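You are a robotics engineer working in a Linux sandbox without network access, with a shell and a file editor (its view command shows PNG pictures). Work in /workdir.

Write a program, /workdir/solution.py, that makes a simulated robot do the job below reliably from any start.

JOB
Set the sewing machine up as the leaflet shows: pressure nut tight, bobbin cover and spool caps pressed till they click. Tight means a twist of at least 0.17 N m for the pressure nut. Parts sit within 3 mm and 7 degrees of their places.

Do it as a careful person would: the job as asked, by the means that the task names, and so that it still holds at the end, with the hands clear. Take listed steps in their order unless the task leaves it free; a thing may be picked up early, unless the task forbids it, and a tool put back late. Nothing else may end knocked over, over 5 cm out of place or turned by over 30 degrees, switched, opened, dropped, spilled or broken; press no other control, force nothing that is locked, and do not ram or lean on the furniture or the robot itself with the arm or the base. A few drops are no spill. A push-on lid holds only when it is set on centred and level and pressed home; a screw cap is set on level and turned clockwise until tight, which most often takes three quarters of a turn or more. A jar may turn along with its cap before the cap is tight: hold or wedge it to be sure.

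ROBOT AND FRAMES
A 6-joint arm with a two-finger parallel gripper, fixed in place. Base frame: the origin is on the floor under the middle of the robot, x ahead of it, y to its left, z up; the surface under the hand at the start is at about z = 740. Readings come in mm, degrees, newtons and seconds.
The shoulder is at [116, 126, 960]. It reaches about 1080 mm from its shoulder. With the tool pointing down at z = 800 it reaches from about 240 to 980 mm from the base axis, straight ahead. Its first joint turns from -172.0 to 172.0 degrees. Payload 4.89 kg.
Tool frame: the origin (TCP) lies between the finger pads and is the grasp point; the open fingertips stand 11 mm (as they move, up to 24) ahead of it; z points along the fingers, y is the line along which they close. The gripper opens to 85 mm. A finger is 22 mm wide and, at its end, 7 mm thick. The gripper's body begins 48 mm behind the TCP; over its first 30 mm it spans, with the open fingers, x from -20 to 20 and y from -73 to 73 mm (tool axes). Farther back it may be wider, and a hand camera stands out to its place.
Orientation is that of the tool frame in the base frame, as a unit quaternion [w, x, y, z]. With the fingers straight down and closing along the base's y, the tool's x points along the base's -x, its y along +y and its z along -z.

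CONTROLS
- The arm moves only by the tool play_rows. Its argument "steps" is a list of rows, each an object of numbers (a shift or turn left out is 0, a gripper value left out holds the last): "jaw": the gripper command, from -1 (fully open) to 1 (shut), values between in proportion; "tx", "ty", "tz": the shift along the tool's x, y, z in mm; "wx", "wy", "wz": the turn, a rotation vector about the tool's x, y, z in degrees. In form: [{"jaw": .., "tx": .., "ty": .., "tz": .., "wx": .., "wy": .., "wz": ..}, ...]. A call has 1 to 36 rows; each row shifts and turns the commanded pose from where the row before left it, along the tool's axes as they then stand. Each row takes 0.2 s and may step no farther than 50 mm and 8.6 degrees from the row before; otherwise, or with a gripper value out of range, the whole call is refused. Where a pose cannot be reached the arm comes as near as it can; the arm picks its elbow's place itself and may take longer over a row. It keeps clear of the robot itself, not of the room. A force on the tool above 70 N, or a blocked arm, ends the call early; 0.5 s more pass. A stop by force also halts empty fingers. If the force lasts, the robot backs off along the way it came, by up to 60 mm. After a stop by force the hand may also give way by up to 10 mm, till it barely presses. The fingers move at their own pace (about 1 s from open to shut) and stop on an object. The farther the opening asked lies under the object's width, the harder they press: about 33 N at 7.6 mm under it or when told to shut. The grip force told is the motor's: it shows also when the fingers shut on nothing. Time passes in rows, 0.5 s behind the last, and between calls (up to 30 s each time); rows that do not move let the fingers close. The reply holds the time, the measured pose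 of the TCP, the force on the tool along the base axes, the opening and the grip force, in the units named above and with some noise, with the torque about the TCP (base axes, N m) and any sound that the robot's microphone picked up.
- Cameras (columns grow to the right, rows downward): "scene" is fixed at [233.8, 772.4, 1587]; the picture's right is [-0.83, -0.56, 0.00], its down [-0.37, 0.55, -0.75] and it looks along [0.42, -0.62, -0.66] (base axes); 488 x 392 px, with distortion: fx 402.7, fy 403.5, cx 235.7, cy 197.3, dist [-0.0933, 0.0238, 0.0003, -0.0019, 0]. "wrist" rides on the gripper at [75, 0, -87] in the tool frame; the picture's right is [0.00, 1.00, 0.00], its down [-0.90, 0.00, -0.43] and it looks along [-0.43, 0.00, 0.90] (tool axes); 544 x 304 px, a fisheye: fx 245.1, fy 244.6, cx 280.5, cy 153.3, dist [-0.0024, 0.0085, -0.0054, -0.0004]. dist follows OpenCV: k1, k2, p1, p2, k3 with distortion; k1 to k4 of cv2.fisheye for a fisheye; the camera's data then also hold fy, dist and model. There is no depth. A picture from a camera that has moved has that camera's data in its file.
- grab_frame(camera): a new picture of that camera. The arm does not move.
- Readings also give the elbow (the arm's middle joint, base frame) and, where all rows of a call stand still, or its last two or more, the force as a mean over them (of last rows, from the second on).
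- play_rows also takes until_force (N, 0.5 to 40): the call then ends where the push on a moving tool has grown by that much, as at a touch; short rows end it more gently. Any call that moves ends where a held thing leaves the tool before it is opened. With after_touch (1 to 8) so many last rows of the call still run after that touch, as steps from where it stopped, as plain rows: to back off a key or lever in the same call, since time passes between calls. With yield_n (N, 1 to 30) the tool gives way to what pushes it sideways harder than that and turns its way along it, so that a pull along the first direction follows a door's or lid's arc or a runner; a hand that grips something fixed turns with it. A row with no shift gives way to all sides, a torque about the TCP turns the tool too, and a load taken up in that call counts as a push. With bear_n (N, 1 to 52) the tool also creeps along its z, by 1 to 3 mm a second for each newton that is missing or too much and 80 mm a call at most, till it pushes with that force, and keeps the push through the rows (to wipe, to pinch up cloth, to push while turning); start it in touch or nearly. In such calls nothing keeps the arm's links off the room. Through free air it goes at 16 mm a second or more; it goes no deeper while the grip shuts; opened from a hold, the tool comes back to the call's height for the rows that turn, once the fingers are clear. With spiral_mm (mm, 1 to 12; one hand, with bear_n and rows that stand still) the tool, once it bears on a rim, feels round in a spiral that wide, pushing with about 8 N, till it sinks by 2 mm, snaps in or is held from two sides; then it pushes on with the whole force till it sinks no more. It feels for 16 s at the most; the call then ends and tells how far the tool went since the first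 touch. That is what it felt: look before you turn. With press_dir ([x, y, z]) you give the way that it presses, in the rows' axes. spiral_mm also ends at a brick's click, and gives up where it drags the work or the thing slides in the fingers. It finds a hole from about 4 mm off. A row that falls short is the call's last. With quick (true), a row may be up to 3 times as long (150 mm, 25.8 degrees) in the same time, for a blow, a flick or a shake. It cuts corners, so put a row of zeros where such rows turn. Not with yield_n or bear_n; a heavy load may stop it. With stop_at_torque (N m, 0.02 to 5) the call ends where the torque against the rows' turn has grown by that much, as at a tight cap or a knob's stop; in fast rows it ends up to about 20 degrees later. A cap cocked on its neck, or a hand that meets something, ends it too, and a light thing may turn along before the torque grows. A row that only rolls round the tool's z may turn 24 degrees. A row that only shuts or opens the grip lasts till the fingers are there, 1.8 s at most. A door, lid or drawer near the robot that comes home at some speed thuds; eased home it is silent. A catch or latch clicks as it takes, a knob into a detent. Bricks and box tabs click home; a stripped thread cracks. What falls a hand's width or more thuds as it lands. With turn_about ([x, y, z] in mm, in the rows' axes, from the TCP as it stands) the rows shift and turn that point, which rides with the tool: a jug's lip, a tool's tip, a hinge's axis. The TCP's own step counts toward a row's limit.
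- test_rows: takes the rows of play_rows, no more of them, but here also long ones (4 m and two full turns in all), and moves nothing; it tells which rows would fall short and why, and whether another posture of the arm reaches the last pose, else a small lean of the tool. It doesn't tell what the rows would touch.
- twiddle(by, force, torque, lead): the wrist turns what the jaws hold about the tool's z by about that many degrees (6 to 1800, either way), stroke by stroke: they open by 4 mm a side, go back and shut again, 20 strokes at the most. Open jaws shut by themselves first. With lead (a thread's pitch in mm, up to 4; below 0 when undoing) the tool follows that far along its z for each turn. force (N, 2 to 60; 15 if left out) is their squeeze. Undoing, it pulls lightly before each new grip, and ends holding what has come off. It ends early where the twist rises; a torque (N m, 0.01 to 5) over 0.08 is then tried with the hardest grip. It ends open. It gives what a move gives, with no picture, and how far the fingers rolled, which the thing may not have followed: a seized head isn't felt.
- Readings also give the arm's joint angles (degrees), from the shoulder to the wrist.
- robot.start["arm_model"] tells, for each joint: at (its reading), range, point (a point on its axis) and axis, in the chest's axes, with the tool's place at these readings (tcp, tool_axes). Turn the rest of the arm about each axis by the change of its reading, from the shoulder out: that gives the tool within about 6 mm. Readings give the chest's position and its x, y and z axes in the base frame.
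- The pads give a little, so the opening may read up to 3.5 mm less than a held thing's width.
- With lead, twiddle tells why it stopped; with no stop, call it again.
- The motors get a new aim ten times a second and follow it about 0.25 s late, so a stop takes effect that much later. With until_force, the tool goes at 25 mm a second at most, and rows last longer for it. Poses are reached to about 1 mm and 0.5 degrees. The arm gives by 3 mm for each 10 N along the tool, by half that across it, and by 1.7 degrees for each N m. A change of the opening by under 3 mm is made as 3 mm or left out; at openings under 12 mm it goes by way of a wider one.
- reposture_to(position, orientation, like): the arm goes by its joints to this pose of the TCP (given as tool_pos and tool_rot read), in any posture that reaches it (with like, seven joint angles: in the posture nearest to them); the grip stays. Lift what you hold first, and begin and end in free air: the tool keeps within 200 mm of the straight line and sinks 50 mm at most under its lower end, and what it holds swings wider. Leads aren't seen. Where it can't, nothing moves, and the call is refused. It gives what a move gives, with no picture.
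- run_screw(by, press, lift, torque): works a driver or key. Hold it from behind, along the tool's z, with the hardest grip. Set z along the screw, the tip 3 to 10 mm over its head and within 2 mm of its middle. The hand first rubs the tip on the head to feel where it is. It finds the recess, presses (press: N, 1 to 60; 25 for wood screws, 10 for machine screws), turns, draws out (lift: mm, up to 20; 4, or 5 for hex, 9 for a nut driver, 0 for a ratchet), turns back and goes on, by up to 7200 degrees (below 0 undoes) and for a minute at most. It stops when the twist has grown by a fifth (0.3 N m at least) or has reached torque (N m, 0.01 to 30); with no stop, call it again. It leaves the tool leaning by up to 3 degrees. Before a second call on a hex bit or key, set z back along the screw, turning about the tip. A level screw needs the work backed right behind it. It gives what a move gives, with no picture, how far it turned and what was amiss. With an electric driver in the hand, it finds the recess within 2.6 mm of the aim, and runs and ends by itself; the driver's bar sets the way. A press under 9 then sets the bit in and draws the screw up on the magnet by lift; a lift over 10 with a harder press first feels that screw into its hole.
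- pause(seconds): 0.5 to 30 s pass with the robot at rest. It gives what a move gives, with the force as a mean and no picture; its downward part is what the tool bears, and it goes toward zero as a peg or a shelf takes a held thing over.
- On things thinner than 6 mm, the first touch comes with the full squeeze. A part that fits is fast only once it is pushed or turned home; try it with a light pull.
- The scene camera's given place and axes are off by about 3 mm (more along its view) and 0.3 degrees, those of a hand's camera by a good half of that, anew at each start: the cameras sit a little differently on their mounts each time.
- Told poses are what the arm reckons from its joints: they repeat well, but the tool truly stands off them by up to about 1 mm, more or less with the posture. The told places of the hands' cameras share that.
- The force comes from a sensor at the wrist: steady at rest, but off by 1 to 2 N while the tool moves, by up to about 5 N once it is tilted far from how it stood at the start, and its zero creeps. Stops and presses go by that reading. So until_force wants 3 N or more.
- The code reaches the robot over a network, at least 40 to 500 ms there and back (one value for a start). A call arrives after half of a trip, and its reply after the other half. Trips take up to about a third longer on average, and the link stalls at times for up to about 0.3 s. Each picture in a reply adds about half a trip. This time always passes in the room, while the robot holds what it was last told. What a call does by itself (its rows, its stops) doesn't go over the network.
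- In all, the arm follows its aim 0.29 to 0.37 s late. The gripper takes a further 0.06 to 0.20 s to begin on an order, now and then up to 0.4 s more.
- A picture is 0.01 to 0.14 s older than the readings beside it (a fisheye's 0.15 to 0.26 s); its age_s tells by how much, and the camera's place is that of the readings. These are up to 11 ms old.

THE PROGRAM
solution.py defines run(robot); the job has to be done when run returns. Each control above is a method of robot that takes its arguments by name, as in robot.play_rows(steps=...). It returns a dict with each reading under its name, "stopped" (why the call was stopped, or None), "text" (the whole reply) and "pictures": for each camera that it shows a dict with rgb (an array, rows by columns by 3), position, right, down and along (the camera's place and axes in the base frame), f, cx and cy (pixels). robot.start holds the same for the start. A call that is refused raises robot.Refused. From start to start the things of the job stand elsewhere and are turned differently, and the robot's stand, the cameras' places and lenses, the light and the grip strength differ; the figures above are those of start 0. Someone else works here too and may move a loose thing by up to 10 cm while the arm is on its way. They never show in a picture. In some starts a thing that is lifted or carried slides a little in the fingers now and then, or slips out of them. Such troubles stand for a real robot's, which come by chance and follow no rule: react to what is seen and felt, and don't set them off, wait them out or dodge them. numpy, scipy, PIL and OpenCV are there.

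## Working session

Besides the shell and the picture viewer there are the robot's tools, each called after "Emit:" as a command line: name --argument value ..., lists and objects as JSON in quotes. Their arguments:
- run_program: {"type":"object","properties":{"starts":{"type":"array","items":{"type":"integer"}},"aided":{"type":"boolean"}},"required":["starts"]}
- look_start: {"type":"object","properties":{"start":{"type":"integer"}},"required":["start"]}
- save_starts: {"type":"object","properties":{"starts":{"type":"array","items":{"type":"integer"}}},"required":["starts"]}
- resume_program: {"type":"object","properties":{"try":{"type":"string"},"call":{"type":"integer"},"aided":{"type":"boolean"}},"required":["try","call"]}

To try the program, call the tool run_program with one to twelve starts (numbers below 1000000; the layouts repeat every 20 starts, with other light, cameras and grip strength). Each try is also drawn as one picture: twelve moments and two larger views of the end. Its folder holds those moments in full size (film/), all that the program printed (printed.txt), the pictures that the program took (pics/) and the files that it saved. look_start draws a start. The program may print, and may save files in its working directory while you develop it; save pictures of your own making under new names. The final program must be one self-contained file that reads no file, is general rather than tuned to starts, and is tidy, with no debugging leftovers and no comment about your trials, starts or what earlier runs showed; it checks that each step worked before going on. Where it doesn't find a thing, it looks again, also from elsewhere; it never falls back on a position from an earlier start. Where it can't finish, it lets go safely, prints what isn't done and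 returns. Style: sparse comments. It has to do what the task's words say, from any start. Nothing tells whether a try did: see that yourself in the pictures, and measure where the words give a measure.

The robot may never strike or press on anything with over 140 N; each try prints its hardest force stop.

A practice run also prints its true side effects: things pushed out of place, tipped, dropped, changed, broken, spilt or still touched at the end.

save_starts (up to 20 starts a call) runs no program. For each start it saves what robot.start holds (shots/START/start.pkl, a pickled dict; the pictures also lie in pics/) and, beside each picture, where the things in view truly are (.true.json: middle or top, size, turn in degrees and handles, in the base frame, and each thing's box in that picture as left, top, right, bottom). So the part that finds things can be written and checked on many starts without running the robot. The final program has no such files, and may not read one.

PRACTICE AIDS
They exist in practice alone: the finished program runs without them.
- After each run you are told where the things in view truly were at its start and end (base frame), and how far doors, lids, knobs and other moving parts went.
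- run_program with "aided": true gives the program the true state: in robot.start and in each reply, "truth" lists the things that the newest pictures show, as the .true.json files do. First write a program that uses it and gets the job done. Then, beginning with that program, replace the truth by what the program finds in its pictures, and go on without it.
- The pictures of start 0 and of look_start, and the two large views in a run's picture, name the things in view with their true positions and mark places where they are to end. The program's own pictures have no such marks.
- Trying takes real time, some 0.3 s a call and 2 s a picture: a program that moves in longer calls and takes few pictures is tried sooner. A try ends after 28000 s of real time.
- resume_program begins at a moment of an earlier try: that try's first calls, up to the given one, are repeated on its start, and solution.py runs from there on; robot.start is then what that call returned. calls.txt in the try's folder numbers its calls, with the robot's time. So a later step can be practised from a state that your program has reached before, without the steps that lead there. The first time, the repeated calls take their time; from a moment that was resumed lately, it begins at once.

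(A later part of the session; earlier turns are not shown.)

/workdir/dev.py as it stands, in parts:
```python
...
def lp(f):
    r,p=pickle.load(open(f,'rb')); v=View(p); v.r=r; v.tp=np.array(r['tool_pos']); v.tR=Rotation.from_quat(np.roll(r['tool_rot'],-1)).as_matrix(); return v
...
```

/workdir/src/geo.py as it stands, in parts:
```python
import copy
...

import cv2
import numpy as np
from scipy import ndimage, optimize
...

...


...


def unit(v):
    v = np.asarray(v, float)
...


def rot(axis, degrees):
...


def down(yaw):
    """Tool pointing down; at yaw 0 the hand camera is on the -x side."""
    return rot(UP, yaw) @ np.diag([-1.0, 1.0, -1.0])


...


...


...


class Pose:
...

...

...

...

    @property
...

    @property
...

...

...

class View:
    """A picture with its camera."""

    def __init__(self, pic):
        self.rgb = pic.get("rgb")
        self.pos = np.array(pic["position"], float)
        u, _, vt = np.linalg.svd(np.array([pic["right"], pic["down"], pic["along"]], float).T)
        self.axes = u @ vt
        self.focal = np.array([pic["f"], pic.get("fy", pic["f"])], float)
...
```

View /workdir/v/a.png

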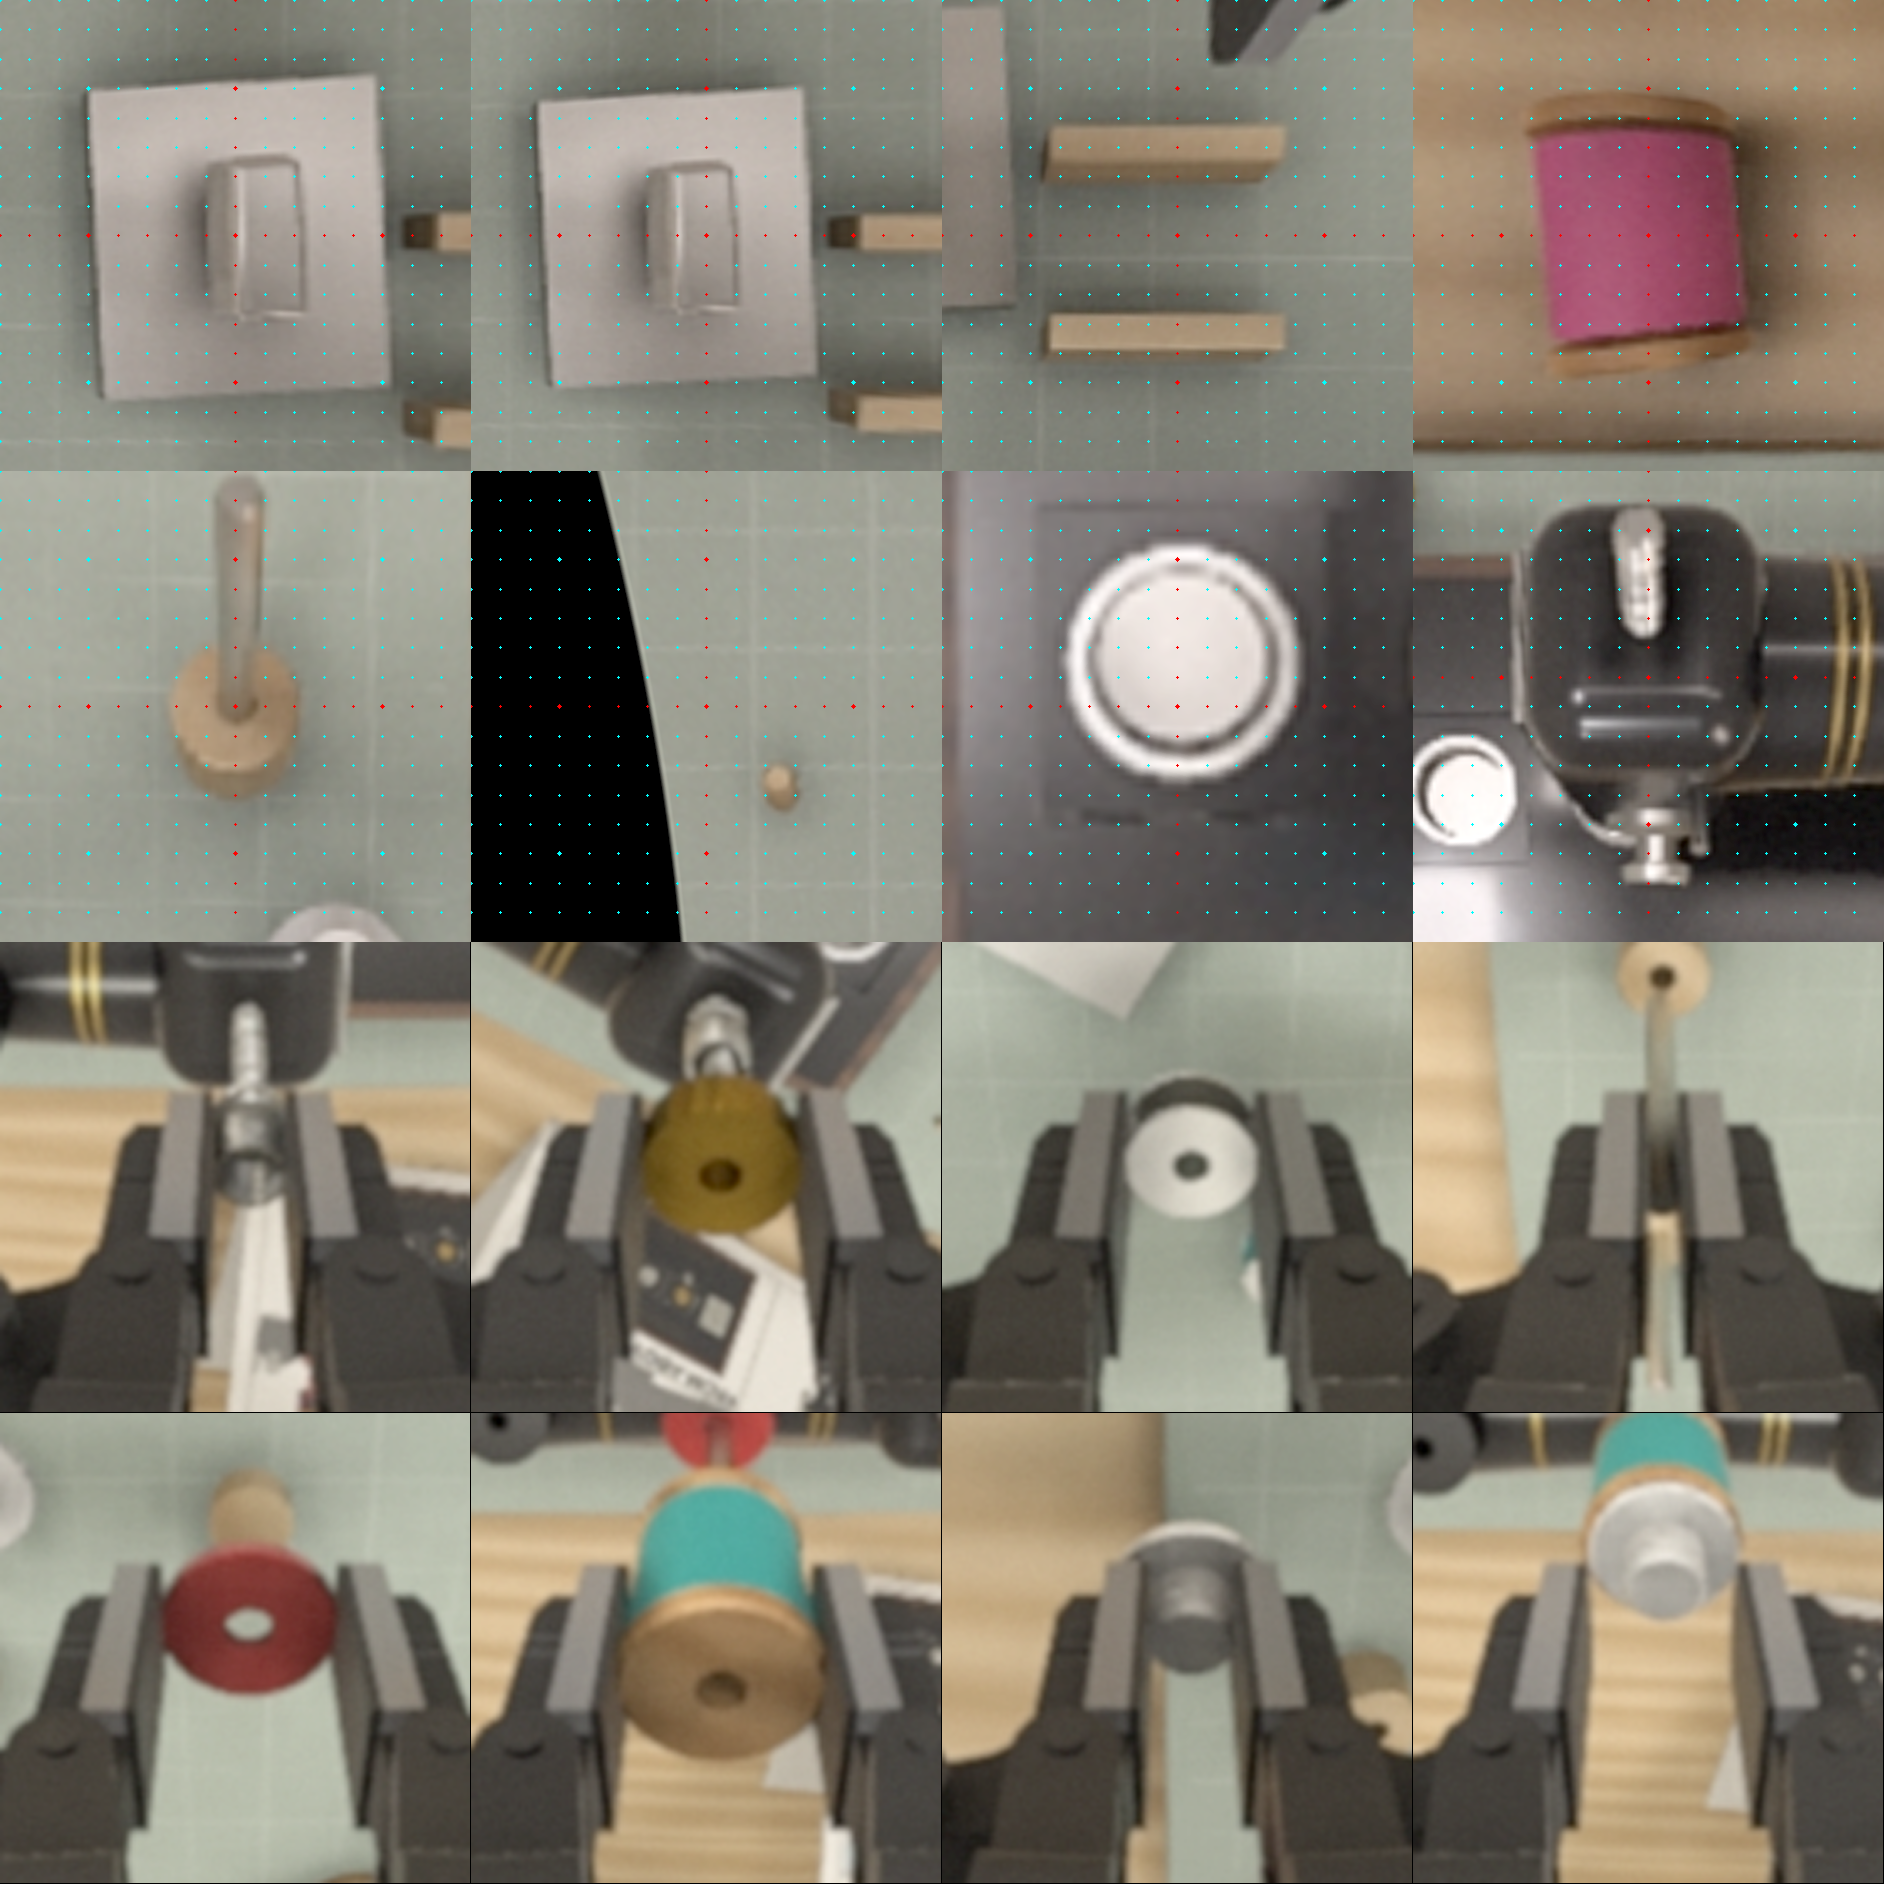

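```bash
cd /workdir
python3 - <<'E'
s=open('src/geo.py').read()
s=s.replace('''class View:''','''def angle(a, b):
    return np.degrees(np.arccos(np.clip(np.dot(a, b), -1, 1)))


def swing(axis):
    """The shortest turn that takes UP to the axis, as a rotation vector."""
    side = np.cross(UP, axis)
    return np.radians(angle(UP, axis)) * (unit(side) if side.any() else np.array([0.0, 1.0, 0.0]))


def turned(vector):
    return cv2.Rodrigues(np.asarray(vector, float))[0]


class Pose:
    def __init__(self, p=(0, 0, 0), R=np.eye(3)):
        self.p, self.R = np.array(p, float), R

    def __call__(self, points):
        return np.asarray(points, float) @ self.R.T + self.p

    def __matmul__(self, other):
        return Pose(self(other.p), self.R @ other.R)

    def __add__(self, shift):
        return Pose(self.p + shift, self.R)

    @property
    def axis(self):
        return self.R[:, 2]

    @property
    def inverse(self):
        return Pose(-self.p @ self.R, self.R.T)

    def local(self, points):
        return (np.asarray(points, float) - self.p) @ self.R

    def gap(self, other):
        cosine = (np.trace(self.R.T @ other.R) - 1) / 2
        return norm(self.p - other.p), np.degrees(np.arccos(np.clip(cosine, -1, 1)))


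class View:''')
s=s.replace('''def unit(v):
    v = np.asarray(v, float)
    return v / np.linalg.norm(v, axis=-1, keepdims=True)
''','''def norm(v):
    return np.sqrt(np.einsum("...i,...i", v, v))


def unit(v):
    v = np.asarray(v, float)
    return v / np.maximum(norm(v), 1e-12)[..., None]
''').replace("return Rotation.from_rotvec(unit(axis) * np.radians(degrees)).as_matrix()","return turned(unit(axis) * np.radians(degrees))")
s=s.replace('UP = np.array([0.0, 0.0, 1.0])','AHEAD, LEFT, UP = np.eye(3)').replace('import cv2\n','import copy\nfrom dataclasses import dataclass\nfrom functools import cached_property, lru_cache\nfrom itertools import product\n\nimport cv2\n',1)
open('src/geo.py','w').write(s)
E
cat > src/shapes.py <<'E'


# ---------------------------------------------------------------- shapes

SKIN = 0.08


def slab(start, step, low, high):
    step = np.where(abs(step) < 1e-9, 1e-9, step)
    a, b = (low - start) / step, (high - start) / step
    return np.minimum(a, b), np.maximum(a, b)


def line(a, b, pitch):
    a, b = np.asarray(a, float), np.asarray(b, float)
    n = int(np.clip(norm(b - a) / pitch, 1, 50))
    return a + (b - a) * ((np.arange(n) + 0.5) / n)[:, None], np.tile(unit(b - a), (n, 1))


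def spokes(count):
    a = np.arange(count) * 2 * np.pi / count
    return np.stack([np.cos(a), np.sin(a), 0 * a], 1)


def joined(pieces):
    return [np.concatenate(column) for column in zip(*pieces)]


class Box:
    def __init__(self, x, y, z, paint=None):
        self.low, self.high = np.sort(np.array([x, y, z], float)).T
        self.paint = paint

    def distance(self, points):
        q = np.maximum(self.low - points, points - self.high)
        return norm(np.maximum(q, 0)) + np.minimum(q.max(-1), 0)

    def blocks(self, points, eye):
        a, b = slab(points, eye - points, self.low + SKIN, self.high - SKIN)
        return np.maximum(a.max(-1), 0) < np.minimum(b.min(-1), 1)

    @cached_property
    def rims(self):
        corners = np.array(list(product(*zip(self.low, self.high))))
        return joined(line(corners[i], corners[i + k], 1.8) for i in range(8) for k in (1, 2, 4) if not i & k)

    def edges(self, eye):
        return self.rims

    def skin(self, pitch, inset=0.0):
        faces = []
        for k in range(3):
            spans = [np.linspace(a + inset, b - inset, int((b - a) / pitch) + 2) for a, b in zip(self.low, self.high)]
            spans[k] = self.low[k], self.high[k]
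            faces += product(*spans)
        return np.unique(faces, axis=0)


class Tube:
    """An upright cylinder; a bore goes down to `floor` above its foot, or right through."""

    def __init__(self, radius, z, paint=None, bore=0, floor=-1, at=(0, 0)):
        self.radius, self.z, self.paint, self.bore, self.floor = radius, z, paint, bore, floor
        self.at = np.array([*at, 0.0])

    def distance(self, points):
        a = norm(points[..., :2] - self.at[:2]) - self.radius
        b = np.maximum(self.z[0] - points[..., 2], points[..., 2] - self.z[1])
        return np.hypot(np.maximum(a, 0), np.maximum(b, 0)) + np.minimum(np.maximum(a, b), 0)

    def blocks(self, points, eye):
        p, d = points - self.at, eye - points
        square = np.maximum(d[:, 0] ** 2 + d[:, 1] ** 2, 1e-9)
        middle = -(p[:, 0] * d[:, 0] + p[:, 1] * d[:, 1]) / square

        def span(radius, low, high):
            half = np.sqrt(np.maximum(middle ** 2 - (p[:, 0] ** 2 + p[:, 1] ** 2 - radius ** 2) / square, 0))
            a, b = slab(p[:, 2], d[:, 2], low, high)
            return np.maximum(np.maximum(a, middle - half), 0), np.minimum(np.minimum(b, middle + half), 1)

        enter, leave = span(self.radius - SKIN, self.z[0] + SKIN, self.z[1] - SKIN)
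        if not self.bore:
            return enter < leave
        a, b = span(self.bore + SKIN, self.z[0] + self.floor - SKIN, self.z[1] + 1)
        return (enter < leave) & ((enter < a) | (leave > b))

    @cached_property
    def rims(self):
        circles = [(self.radius, z) for z in self.z]
        if self.bore:
            circles += [(self.bore, self.z[1]), (self.bore, self.z[0] + max(self.floor, 0))]
        rings = [(r, z, spokes(int(np.clip(4 * r, 20, 56)))) for r, z in circles]
        return joined((self.at + r * out + UP * z, np.cross(UP, out)) for r, z, out in rings)

    def edges(self, eye):
        x, y, _ = eye - self.at
        spread = np.arccos(self.radius / max(np.hypot(x, y), self.radius))
        sides = [self.at + self.radius * np.array([np.cos(a), np.sin(a), 0])
                 for a in np.arctan2(y, x) + np.array([-spread, spread])]
        return joined([self.rims] + [line(s + UP * self.z[0], s + UP * self.z[1], 1.5) for s in sides])

    def skin(self, pitch, inset=0.0):
        def steps(a, b):
            return np.linspace(a + inset, b - inset, int((b - a) / pitch) + 2) if b - a > 2 * inset else []

        rings = [(self.radius, z) for z in steps(*self.z)] + list(product(steps(self.bore, self.radius), self.z))
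        return np.concatenate([self.at + UP * z + r * spokes(int(2 * np.pi * r / pitch) + 3) for r, z in rings])


class Solid:
    """A union of pieces; those without paint hide and obstruct but aren't looked for."""

    def __init__(self, *pieces):
        self.pieces = pieces
        self.painted = [piece for piece in pieces if piece.paint]

    def distance(self, points):
        return np.min([piece.distance(points) for piece in self.pieces], 0)

    def blocks(self, points, eye):
        return np.any([piece.blocks(points, eye) for piece in self.pieces], 0)

    def outline(self, eye):
        points, tangents = joined(piece.edges(eye) for piece in self.painted)
        seen = ~self.blocks(points, eye)
        return points[seen], tangents[seen]

    @cached_property
    def hull(self):
        return np.concatenate([piece.skin(5) for piece in self.pieces])

    @cached_property
    def coat(self):
        skins = [(piece.skin(2.2, 0.9), piece.paint) for piece in self.painted]
        return joined((points, np.full(len(points), paint, object)) for points, paint in skins)


def fingertip(opening):
    """How far the fingertips stand ahead of the TCP."""
    return np.sqrt(57.5 ** 2 - (opening / 2 - 5.5) ** 2) - 33


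@lru_cache(None)
def fingers(opening):
    half, tip = opening / 2, fingertip(opening)
    sizes = [(11, half, half + 7.5, tip - 37.5, tip), (8, half + 7, half + 13.5, tip - 40, tip - 6),
             (19, half, half + 31, tip - 60, tip - 39), (20, 0.6 * half, 52 + half / 2, -50, tip - 52),
             (20, 0, 64 + half / 4, -92, -46)]
    return Solid(*[Box((-x, x), (side * a, side * b), (c, d)) for x, a, b, c, d in sizes for side in (-1, 1)])


@lru_cache(None)
def hand_points(opening):
    """Points on the hand, with the room that each is to keep."""
    body = [Tube(38, (-190, -95)), Box((-55, -33), (-14, 14), (-117, -80)), Box((38, 97), (-14, 14), (-118, -80))]
    grain = [(4, 0.5)] * 2 + [(6, 1)] * 2 + [(11, 4)] * 6 + [(12, 5)] * 3
    skins = [(piece.skin(pitch), room) for piece, (pitch, room) in zip([*fingers(opening).pieces, *body], grain)]
    return joined((points, np.full(len(points), float(room))) for points, room in skins)


# The board's and the machine's frames: origin in the middle of the mat, x to the rear, y toward the needle.
TABLE_Z = -10
PIN_HOLDERS = (-40, -385), (40, -385)
FELT_STANDS = (-85, -245), (-85, -315)
MAT = Box((-150, 150), (-430, 430), (TABLE_Z, 0), "mat")
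BOARD = Solid(MAT, Tube(2.5, (0, 6), at=(86, 245)),
              *[Tube(10.5, (0, 16), "wood", bore=3.4, floor=1, at=at) for at in PIN_HOLDERS],
              *[Tube(9, (0, 9), at=at) for at in FELT_STANDS],
              *[Box((x - 3, x + 3), (310, 350), (0, 8), "wood") for x in (14, 46)])
RACE, STUD, HEAD_PIN, WHEEL_PIN, WINDER = [(8, y) for y in (127, 59, -7, -65, -121)]
BED_Z = 38.5
MACHINE = Solid(
    Box((-95, 95), (-177, 177), (0, 30), "walnut"), Box((-83, 83), (-165, 165), (30, 36)),
    Box((-83, 83), (-165, 102), (30, BED_Z)), Box((-83, -19), (102, 165), (30, BED_Z)),
    Box((35, 83), (102, 165), (30, BED_Z)), Box((-19, 35), (152, 165), (30, BED_Z)),
    Tube(20, (33, 36.05), "steel", at=RACE),
    Tube(43, (36, 62), at=(8, -113)), Tube(31, (36, 200), at=(8, -113)), Box((-38, 8), (-130, -96), (68, 102)),
    Box((-14, 30), (-113, 40), (160, 208)), Box((-14, 30), (39, 81), (104, 212)), Box((-34, 8), (45, 72), (125, 195)),
    Box((-42, 58), (-180, -155), (135, 235)), Box((-5, 21), (-160, -130), (172, 198)),
    Tube(3, (212, 245), "steel", at=STUD),
    *[Tube(13.5, (200, 221), "black", bore=3.2, floor=7, at=at) for at in (HEAD_PIN, WHEEL_PIN)],
    Tube(11.2, (198, 217), "steel", at=WINDER), Tube(3, (217, 230), at=WINDER))
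LEAFLET = Solid(Box((0, 3), (-210, 210), (0, 300), "white"))


@dataclass(eq=False)
class Kind:
    """A sort of part, standing on its foot at the origin."""
    name: str
    solid: Solid
    key: str  # the paint it is spotted by
    width: float  # across the band that the fingers take
    band: tuple
    anchors: tuple  # heights on its axis to bring between the pads
    reversible: bool = True
    round: bool = True

    @cached_property
    def height(self):
        return self.solid.hull[:, 2].max()

    @cached_property
    def radius(self):
        return norm(self.solid.hull[:, :2]).max()

    def middle(self, pose):
        return pose(UP * self.height / 2)

    def flipped(self, pose):
        return pose @ Pose(UP * self.height, rot(LEFT, 180))


def reel(radius, height, flange, paint, core, core_paint, bore):
    return Solid(Tube(radius, (0, flange), paint, bore), Tube(core, (flange, height - flange), core_paint, bore),
                 Tube(radius, (height - flange, height), paint, bore))


CASE = Kind("bobbin case", Solid(Tube(16, (0, 14), "black", 11, 2)), "black", 32, (0, 14), (11, 7), reversible=False)
FULL_BOBBIN = Kind("full bobbin", reel(10.3, 11.7, 1.2, "steel", 9.8, "teal", 3), "steel", 20.6, (0, 11.7), (9, 6))
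EMPTY_BOBBIN = Kind("empty bobbin", reel(10.3, 11.7, 1.2, "steel", 4.5, "steel", 3), "steel", 20.6, (0, 11.7), (6,))
COVER = Kind("bobbin cover", Solid(Box((-24, 24), (-26, 26), (0, 2.5), "steel"),
                                   Box((-5.5, 5.5), (-13, 13), (2.5, 13), "steel")),
             "steel", 26, (3, 13), (9,), reversible=False, round=False)
SPRING = Kind("presser spring", Solid(Tube(6, (0, 20), "steel", 4.4)), "steel", 12, (0, 20), (14, 10))
NUT = Kind("pressure nut", Solid(Tube(12.4, (0, 14), "brass", 3)), "brass", 24.8, (0, 14), (8,))
PIN = Kind("spool pin", Solid(Tube(3, (0, 72), "steel")), "steel", 6, (30, 72), (62, 54))
FELT = Kind("spool felt", Solid(Tube(14, (0, 4), "red", 3.7)), "red", 28, (0, 4), (2,))
TEAL_SPOOL, PINK_SPOOL = [Kind(paint + " spool", reel(15, 43, 3.5, "wood", 14, paint, 3.7), paint, 29.5, (0, 43), (31, 22))
                          for paint in ("teal", "pink")]
CAP = Kind("spool cap", Solid(Tube(13.5, (0, 3), "white", 3.2), Tube(6.8, (3, 15), "white")),
           "white", 14, (3, 15), (10,), reversible=False)


@dataclass(eq=False)
class Step:
    kind: Kind
    at: tuple
    entry: float  # height of the part's foot where it meets its seat
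    release: float  # where the fingers let go
    home: float
    push: float = 0
    clicks: bool = False


STEPS = [Step(CASE, RACE, 36, 31, 22), Step(FULL_BOBBIN, RACE, 36, 32, 24),
         Step(COVER, RACE, 39, 36, 36, push=38, clicks=True),
         Step(SPRING, STUD, 245, 213, 212), Step(NUT, STUD, 245, 240, 232),
         Step(EMPTY_BOBBIN, WINDER, 230, 217, 217, push=16),
         *[Step(PIN, at, 221, 207, 207, push=30) for at in (HEAD_PIN, WHEEL_PIN)],
         *[Step(FELT, at, 279, 224, 221) for at in (HEAD_PIN, WHEEL_PIN)],
         Step(TEAL_SPOOL, HEAD_PIN, 279, 226, 225), Step(PINK_SPOOL, WHEEL_PIN, 279, 226, 225),
         *[Step(CAP, at, 279, 268.5, 268.5, push=26, clicks=True) for at in (HEAD_PIN, WHEEL_PIN)]]
KINDS = list(dict.fromkeys(step.kind for step in STEPS))
E
cat > src/arm.py <<'E'


# ---------------------------------------------------------------- the arm

class Setback(Exception):
    """A step went wrong in a way that another attempt may mend."""


class Links:
    """Where the arm's links lie for a tool pose, elbow up and wrist outward."""

    def __init__(self, start):
        model = start["arm_model"]
        point, axis = np.array(model["point"]), np.array(model["axis"])
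        self.chest = Pose(start["chest position"], np.array(start["chest axes"]).T)
        self.base = np.array([*point[0, :2], point[1, 2]])
        self.sideways = (point - self.base) @ axis[1]
        flat = point - np.outer(self.sideways, axis[1])
        self.upper, self.fore = norm(flat[3] - flat[1]), norm(flat[4] - flat[3])
        self.wrist = abs((point[6] - point[5]) @ axis[5])
        self.hand = abs((model["tcp"] - point[5]) @ axis[6])

    def solve(self, pose):
        """The tool's heading by its joints, and spheres on the links; None beyond easy reach."""
        tool = self.chest.inverse @ pose
        hub = tool.p - self.hand * tool.axis - self.base
        if norm(hub[:2]) < 250:
            return None
        bearing = np.arctan2(hub[1], hub[0]) - np.arcsin(self.sideways[5] / norm(hub[:2]))
        out, side, _ = turned(UP * bearing).T
        forward = unit(np.cross(tool.axis, side))
        inner = hub - self.wrist * forward
        reach = np.hypot(inner @ out, inner[2])
        roll = np.degrees(np.arctan2(tool.R[:, 1] @ forward, -tool.R[:, 0] @ forward))
        if not 215 < reach < self.upper + self.fore - 8 or abs(roll) > 168 or abs(tool.axis @ side) > 0.85:
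            return None
        rise = np.arctan2(inner[2], inner @ out) + np.arccos(
            (self.upper ** 2 + reach ** 2 - self.fore ** 2) / (2 * self.upper * reach))
        elbow = self.upper * (np.cos(rise) * out + np.sin(rise) * UP) + self.sideways[3] * side
        outer = inner + (self.sideways[4] - self.sideways[5]) * side
        limbs = [(elbow, outer, 16), (outer - 22 * side, inner, 8), (inner - 22 * forward, hub + 8 * forward, 7),
                 (hub - 22 * tool.axis, hub + 40 * tool.axis, 4), (elbow - 15 * UP, elbow + 150 * side - 15 * UP, 5)]
        spheres = np.concatenate([a + np.outer(np.arange(n) / (n - 1), b - a) for a, b, n in limbs])
        return np.degrees(bearing) - roll, self.chest(spheres + self.base)

    def between(self, a, b, step, turn=8.0):
        """Poses from a (left out) to b, turning the way that the last joint allows."""
        ends = []
        for pose in a, b:
            lean = swing(-pose.axis)
            x = turned(-lean) @ pose.R[:, 0]
            yaw = np.degrees(np.arctan2(-x[1], -x[0]))
            solved = self.solve(pose)
            near = solved[0] if solved else np.degrees(np.arctan2(pose.p[1], pose.p[0])) - 12
            ends.append(np.array([*pose.p, *lean, near + (yaw - near + 180) % 360 - 180]))
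        change = ends[1] - ends[0]
        count = int(max(norm(change[:3]) / step, (np.degrees(norm(change[3:6])) + abs(change[6])) / turn)) + 1
        return [Pose(s[:3], turned(s[3:6]) @ down(s[6])) for s in np.linspace(*ends, count + 1)[1:]]


class Arm:
    def __init__(self, robot):
        self.robot = robot
        self.links = Links(robot.start)
        self.sounds = ""
        self.read(robot.start)
        self.aim = self.pose
        self.jaw = -1.0
        camera = View(robot.start["pictures"]["wrist"])
        self.mounts = [self.pose.inverse @ Pose(camera.pos, camera.axes)]
        self.correction = np.zeros(6)

    def read(self, reply):
        self.reply = reply
        self.pose = Pose(reply["tool_pos"], Rotation.from_quat(np.roll(reply["tool_rot"], -1)).as_matrix())
        self.opening = reply["grip_width"]
        self.force = np.array(reply["contact_force"])
        self.sounds += str(reply.get("heard", ""))
        LOG("reply", self, reply)  # DEV
        return reply["stopped"]

    def play(self, poses, rest=0, **options):
        """Run through the poses, a row each; returns why it stopped early, or None."""
        poses = poses + poses[-1:] * rest
        for first in range(0, len(poses), 36):
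            rows = []
            for pose in poses[first:first + 36]:
                change = self.aim.inverse @ pose
                values = [*change.p, *Rotation.from_matrix(change.R).as_rotvec(degrees=True), self.jaw]
                rows.append(dict(zip(("tx", "ty", "tz", "wx", "wy", "wz", "jaw"), map(float, values))))
                self.aim = pose
            stopped = self.read(self.robot.play_rows(steps=rows, **options))
            off, askew = self.aim.gap(self.pose)
            if stopped or off > 4 + 0.5 * norm(self.force) or askew > 3:
                self.aim = self.pose
                return stopped or "the arm fell short"
        return None

    def follow(self, waypoints, step=45, rest=2):
        poses = []
        for a, b in zip([self.aim] + waypoints, waypoints):
            poses += self.links.between(a, b, step) + [b]
        stopped = self.play(poses, rest)
        if stopped:
            raise Setback(stopped)

    def feel(self, shift, force, step=2.0):
        """Move straight until the push has grown by the force; returns whether it has."""
        stopped = self.play(self.links.between(self.aim, self.aim + shift, step), until_force=force)
        if stopped and "force" not in stopped:
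            raise Setback(stopped)
        return bool(stopped)

    def open_to(self, opening, wait=True):
        self.jaw = float(np.clip(1 - opening / 42.5, -1, 1))
        if wait:
            self.read(self.robot.play_rows(steps=[{"jaw": self.jaw}, {}]))

    def look(self):
        """A hand-camera picture; its camera also tells the tool's pose more finely than the readings."""
        reply = self.robot.grab_frame(camera="wrist")
        view = View(reply["pictures"]["wrist"])
        view.tool = Pose(view.pos, view.axes) @ MOUNT.inverse
        view.opening = self.opening
        self.aim = view.tool
        LOG("look", self, reply)  # DEV
        return view


MOUNT = Pose((75, 0, -87), rot(LEFT, -25.5) @ rot(UP, 90))
E
cat > src/plan.py <<'E'


# ---------------------------------------------------------------- planning

@dataclass(eq=False)
class Part:
    kind: Kind
    pose: Pose
    score: float = 0.0
    seated: bool = False

    @property
    def middle(self):
        return self.kind.middle(self.pose)


class World:
    """What stands where, and how the arm gets round it."""

    def __init__(self, links, board):
        self.links = links
        self.board = self.machine = board
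        self.leaflet = board @ Pose((165, 260, TABLE_Z), rot(LEFT, 30))
        self.parts = []

    def room(self, tool, opening, target=None, held=None):
        """Room to spare round the arm in mm; below 0 where it would touch something."""
        solved = self.links.solve(tool)
        if solved is None:
            return -99.0
        points, keep = hand_points(round(opening))
        points, keep = joined([(tool(points), keep), (solved[1], np.full(len(solved[1]), 50.0))])
        if held:
            load = (tool @ held.pose)(held.kind.solid.hull)
            points, keep = joined([(points, keep), (load, np.full(len(load), 1.0))])
        flat = self.board.local(points)
        low = flat[:, 2] - keep < 25
        if low.any():
            flat, margin = flat[low], keep[low]
            clutter = np.where((MAT.distance(flat) > 60) & (margin > 1), 25, 0)
            if (np.minimum(BOARD.distance(flat), flat[:, 2] - TABLE_Z - clutter) < margin).any():
                return -1.0
        room = (LEAFLET.distance(self.leaflet.local(points)) - keep).min() - 8
        room = min(room, (MACHINE.distance(self.machine.local(points)) - keep).min())
        for part in self.parts:
            near = norm(points - part.middle) - keep < 60
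            if room >= 0 and near.any():
                gap = (part.kind.solid.distance(part.pose.local(points[near])) - keep[near]).min()
                if part is not target:
                    room = min(room, gap - (0 if part.seated else 2.5))
                elif gap < 0:
                    return gap
        return room

    def route(self, start, goal, opening, target=None, held=None):
        """Waypoints from start to goal, or None."""
        ends = [self.room(pose, opening, target, held) for pose in (start, goal)]

        def clear(a, b):
            for pose in self.links.between(a, b, 18, 12):
                wanted = min(14, *[min(room, 14) - 1 + 0.08 * max(norm(pose.p - end.p) - 40, 0)
                                   for room, end in zip(ends, (start, goal))])
                if self.room(pose, opening, target, held) < max(wanted, min(ends[0] - 1, 0)):
                    return False
            return True

        def climb(pose, z):
            rise = max(z - pose.p[2], 0)
            inward = unit((self.links.chest(self.links.base) - pose.p) * [1, 1, 0])
            upright = turned(-swing(-pose.axis)) @ pose.R
            for straight, pull, R in product((rise, min(rise, 100), min(rise, 30)), (0, 70, 150), (pose.R, upright)):
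                way = [pose + UP * straight, Pose(pose.p + UP * rise + inward * pull, R)]
                if all(map(self.links.solve, way)) and clear(pose, way[0]) and clear(*way):
                    return way
            return None

        if norm((start.p - goal.p)[:2]) < 130 and clear(start, goal):
            return [goal]
        for height in 140, 215, 300, 350, 410:
            up, back = [climb(pose, self.board.p[2] + height) for pose in (start, goal)]
            if up and back and clear(up[1], back[1]):
                way = [start, *up, *back[::-1], goal]
                return [b for a, b in zip(way, way[1:]) if max(a.gap(b)) > 0.01]
        return None

    def viewpoints(self, point, heading=0, heights=(70, 100, 140, 200, 300)):
        """Tool poses that show the point from nearby, the best first."""
        turns = sorted(range(-150, 181, 30), key=abs)
        for height, pitch, turn in product(heights, (0, 15, -15, 30), turns):
            R = self.board.R @ down(heading + turn) @ rot(LEFT, -pitch)
            tool = Pose(point - R[:, 2] * height, R)
            if self.room(tool, 85) > 8:
                yield tool
E
cat > src/devlog.py <<'E'


import pickle, time
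_S = dict(n=0, calls=0, truth=None)
def LOG(what, arm=None, reply=None, *more):
    if what == "reply":
        _S["calls"] += 1
        extra = {k: v for k, v in reply.items() if k not in ("text", "truth", "pictures", "tool_pos", "tool_rot", "contact_force", "moment", "grip_width", "grip_force", "time", "joint angles", "elbow", "chest position", "chest axes", "arm_model", "stopped", "mean force") and "allow" not in k and "stopped in" not in k}
        print("   .%d t%.0f" % (_S["calls"] - 1, reply["time"]), reply["tool_pos"], "F", reply["contact_force"], "w", reply["grip_width"], reply["grip_force"], (reply["stopped"] or "").split("; the comm")[0].replace("the force on the tool changed by as much as was asked", "touch"), extra or "")
    elif what == "look":
        _S["calls"] += 1
        _S["n"] += 1
        _S["truth"] = reply.get("truth")
        r = {k: v for k, v in arm.reply.items() if k not in ("pictures", "truth")}
        r["truth"] = reply.get("truth")
        r["correction"] = arm.correction
        pic = dict(list(reply["pictures"].values())[0])
        pic["rgb"] = cv2.imencode(".png", pic["rgb"])[1]
        pickle.dump((r, pic), open("s%03d.pkl" % _S["n"], "wb"))
        print("   pic", _S["n"], "cpu %.0f" % time.process_time())
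    else:
        print("  >", what, *[np.round(m, 2) if isinstance(m, (float, np.ndarray, tuple)) else m for m in (arm, reply, *more) if m is not None])
E
cat > src/x1.py <<'E'


def run(robot):
    a = Arm(robot)
    T = {}
    def note(truth):
        for t in truth or []:
            T[t["name"], t["centre"][0] // 9 if t["name"].startswith("spool") else 0, t["centre"][1] // 9 if t["name"].startswith("spool") else 0] = t
    note(robot.start["truth"])
    pickle.dump(robot.start, open("start.pkl", "wb"))
    f = [t for t in T.values() if t["name"] == "spool felt"]
    R = rot(UP, f[0]["yaw"] + 90)
    B = Pose(np.mean([t["centre"] for t in f], 0) - R @ [-85, -280, 11], R)
    w = World(a.links, B)
    def parts():
        w.parts = [Part(k, Pose(np.array(t["centre"]) - UP * k.height / 2)) for t in T.values() for k in KINDS if k.name == t["name"]]
    def go(tool, op=85):
        parts()
        if w.room(tool, 85) < 0:
            print("no room", B.local(tool.p)); return False
        way = w.route(a.aim, tool, 85)
        if way is None:
            print("no route", B.local(tool.p)); return False
        a.open_to(op, False)
        a.follow(way); a.look(); note(_S["truth"])
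        return True
    print(robot.test_rows(steps=[{"tx": -2000}]))
    print(robot.test_rows(steps=[{"tx": -20}]))
    for x, y, z, yaw, pitch in [(-60, 320, 215, 0, 0), (70, 320, 215, 0, 0), (60, 90, 300, -90, 0), (8, 20, 285, -90, 25), (8, -10, 285, 0, -20), (8, -70, 285, 0, 25), (8, -60, 285, 90, 0), (70, -130, 300, 90, 0), (90, -350, 215, 0, 0), (-60, -350, 215, 0, 0), (-115, 0, 215, 0, 0)]:
        go(B @ Pose((x, y, z), down(yaw) @ rot(LEFT, -pitch))) or go(B @ Pose((x - 80, y, z + 20), down(yaw) @ rot(LEFT, -pitch)))
    print("survey", _S["n"], [(B.local(t["centre"]).round(), t["yaw"] - f[0]["yaw"], t["size"], t["tilt"]) for t in T.values() if "leaflet" in t["name"] or "tray" in t["name"]])
    seen = set()
    for p in sorted(w.parts, key=lambda p: B.local(p.middle)[1]):
        if p.kind in (PIN, FELT) and p.kind in seen:
            continue
        seen.add(p.kind)
        top = p.middle + UP * max(0, p.kind.height / 2 - 10)
        for heading, hs, op in ((0, (70, 100, 140, 200, 300), 85), (60, (52, 70, 100, 140, 200, 300), p.kind.width + 16)):
            for tool in w.viewpoints(top, heading, hs):
                if go(tool, op):
                    print("PART", _S["n"], p.kind.name, "|", *p.middle)
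                    break
E
cat src/geo.py src/devlog.py src/shapes.py src/arm.py src/plan.py src/x1.py > solution.py
cat > fake.py <<'E'
import pickle,numpy as np,json,sys
from scipy.spatial.transform import Rotation
class Fake:
    class Refused(Exception): pass
    def __init__(s,n):
        s.start=pickle.load(open(f'/workdir/shots/{n}/start.pkl','rb'))
        T={}
        for c in ('scene','wrist'):
            for t in json.load(open(f'/workdir/shots/{n}/pics/000_{c}.true.json'))['things']: T[t['name'],tuple(t['centre'])]=t
        s.start['truth']=list(T.values()); s.p=np.array(s.start['tool_pos']); s.R=Rotation.from_quat(np.roll(s.start['tool_rot'],-1)).as_matrix(); s.t=0
    def test_rows(s,steps): return {}
    def play_rows(s,steps,**k):
        assert len(steps)<=36
        for r in steps:
            t=np.array([r.get(k,0) for k in('tx','ty','tz')]); w=np.array([r.get(k,0) for k in('wx','wy','wz')])
            assert np.linalg.norm(t)<=50 and np.linalg.norm(w)<=8.6,r
            s.p=s.p+s.R@t; s.R=s.R@Rotation.from_rotvec(w,degrees=True).as_matrix(); s.t+=.2
        s.t+=.8
        return dict(s.start,tool_pos=s.p.round(1).tolist(),tool_rot=np.roll(Rotation.from_matrix(s.R).as_quat(),1),time=s.t)
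    def grab_frame(s,camera):
        from solution import MOUNT
        A=s.R@MOUNT.R
        return dict(truth=s.start['truth'],pictures=dict(wrist=dict(s.start['pictures']['wrist'],position=s.p+s.R@MOUNT.p,right=A[:,0],down=A[:,1],along=A[:,2])))
if __name__=='__main__':
    import os,solution; os.makedirs('/tmp/f',exist_ok=True); os.chdir('/tmp/f')
    solution.run(Fake(int(sys.argv[1])))
E
python3 -c "
import pickle,solution as S,numpy as np
from dev import lp
L=S.Links(pickle.load(open('shots/0/start.pkl','rb'))); print(L.base,L.sideways,L.upper,L.fore,L.wrist,L.hand)
for n in (4,17,19,24,37):
    v=lp(f'runs/004_start0/s{n:03d}.pkl'); r=L.solve(S.Pose(v.tp,v.tR)); q=v.r['joint angles']; print(r and (r[0],r[1][0]),q[0]-q[6],v.r['elbow'],(S.Pose(v.pos,v.axes)@S.MOUNT.inverse).gap(S.Pose(v.tp,v.tR)))
"
for s in 2 5 9 13 15; do python3 fake.py $s | grep -v "^   \." | grep -v PART | grep -v "pic [0-9] \|pic [12][0-9] " | tr '\n' ';'; python3 fake.py $s | grep "^   \." | tail -1; done
```

```text
[60.  0.  0.] [  0.   137.94 137.94   7.04   7.   134.02 133.93] 425.04742937320856 391.999501011322 99.98223 241.98548000000002
(np.float64(-55.91679986531806), array([ 125.64,   52.29, 1376.75])) -56.0 [126.1, 51.9, 1376.9] (np.float64(0.6441881565159994), np.float64(0.10799451812187665))
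(np.float64(89.84942457362935), array([ 168.88,  -27.5 , 1370.03])) 89.8 [168.8, -28.1, 1370.1] (np.float64(0.9410316048282041), np.float64(0.10291705736150679))
(np.float64(149.85293128146458), array([ 171.2 ,  -10.78, 1370.19])) 149.70000000000002 [171.0, -10.8, 1369.9] (np.float64(0.7249044575498473), np.float64(0.14466427438520685))
(np.float64(-150.0813802012547), array([ 180.65,    3.87, 1367.64])) -150.1 [180.1, 3.9, 1368.0] (np.float64(0.6478967336575913), np.float64(0.04075102479326823))
None 1.3000000000000003 [141.8, 14.2, 1376.9] (np.float64(1.0177906037511077), np.float64(0.0323209939212624))
{};{};survey 11 [];   pic 30 cpu 2;   pic 31 cpu 2;   pic 32 cpu 2;   pic 33 cpu 2;   .65 t113 [720.0, 529.0, 812.0] F [0.0, 0.0, 0.0] w 85.0 0.0  
{};{};survey 11 [];   pic 30 cpu 2;   pic 31 cpu 2;   pic 32 cpu 2;   pic 33 cpu 2;   .65 t114 [694.0, -92.0, 812.0] F [0.0, 0.0, 0.0] w 85.1 0.0  
{};{};no room [ 70. 320. 215.];survey 11 [];no route [127.48558775 -78.82812075  77.        ];no route [127.48558775 -78.82812075  77.        ];no route [127.48558775 -78.82812075  77.        ];   pic 30 cpu 5;   pic 31 cpu 5;   pic 32 cpu 5;   pic 33 cpu 5;   .66 t119 [87.5, 970.0, 807.2] F [0.0, 0.0, 0.0] w 85.2 0.0  
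{};{};no room [ 70. 320. 215.];no room [-10. 320. 235.];survey 10 [];   pic 30 cpu 2;   .59 t104 [628.3, 760.3, 806.2] F [0.0, 0.0, 0.0] w 85.1 0.1  
{};{};survey 11 [];   pic 30 cpu 3;   pic 31 cpu 3;   pic 32 cpu 3;   pic 33 cpu 3;   pic 34 cpu 3;   pic 35 cpu 3;   .69 t122 [655.0, 320.0, 809.0] F [0.0, 0.0, 0.0] w 85.2 0.1  
```

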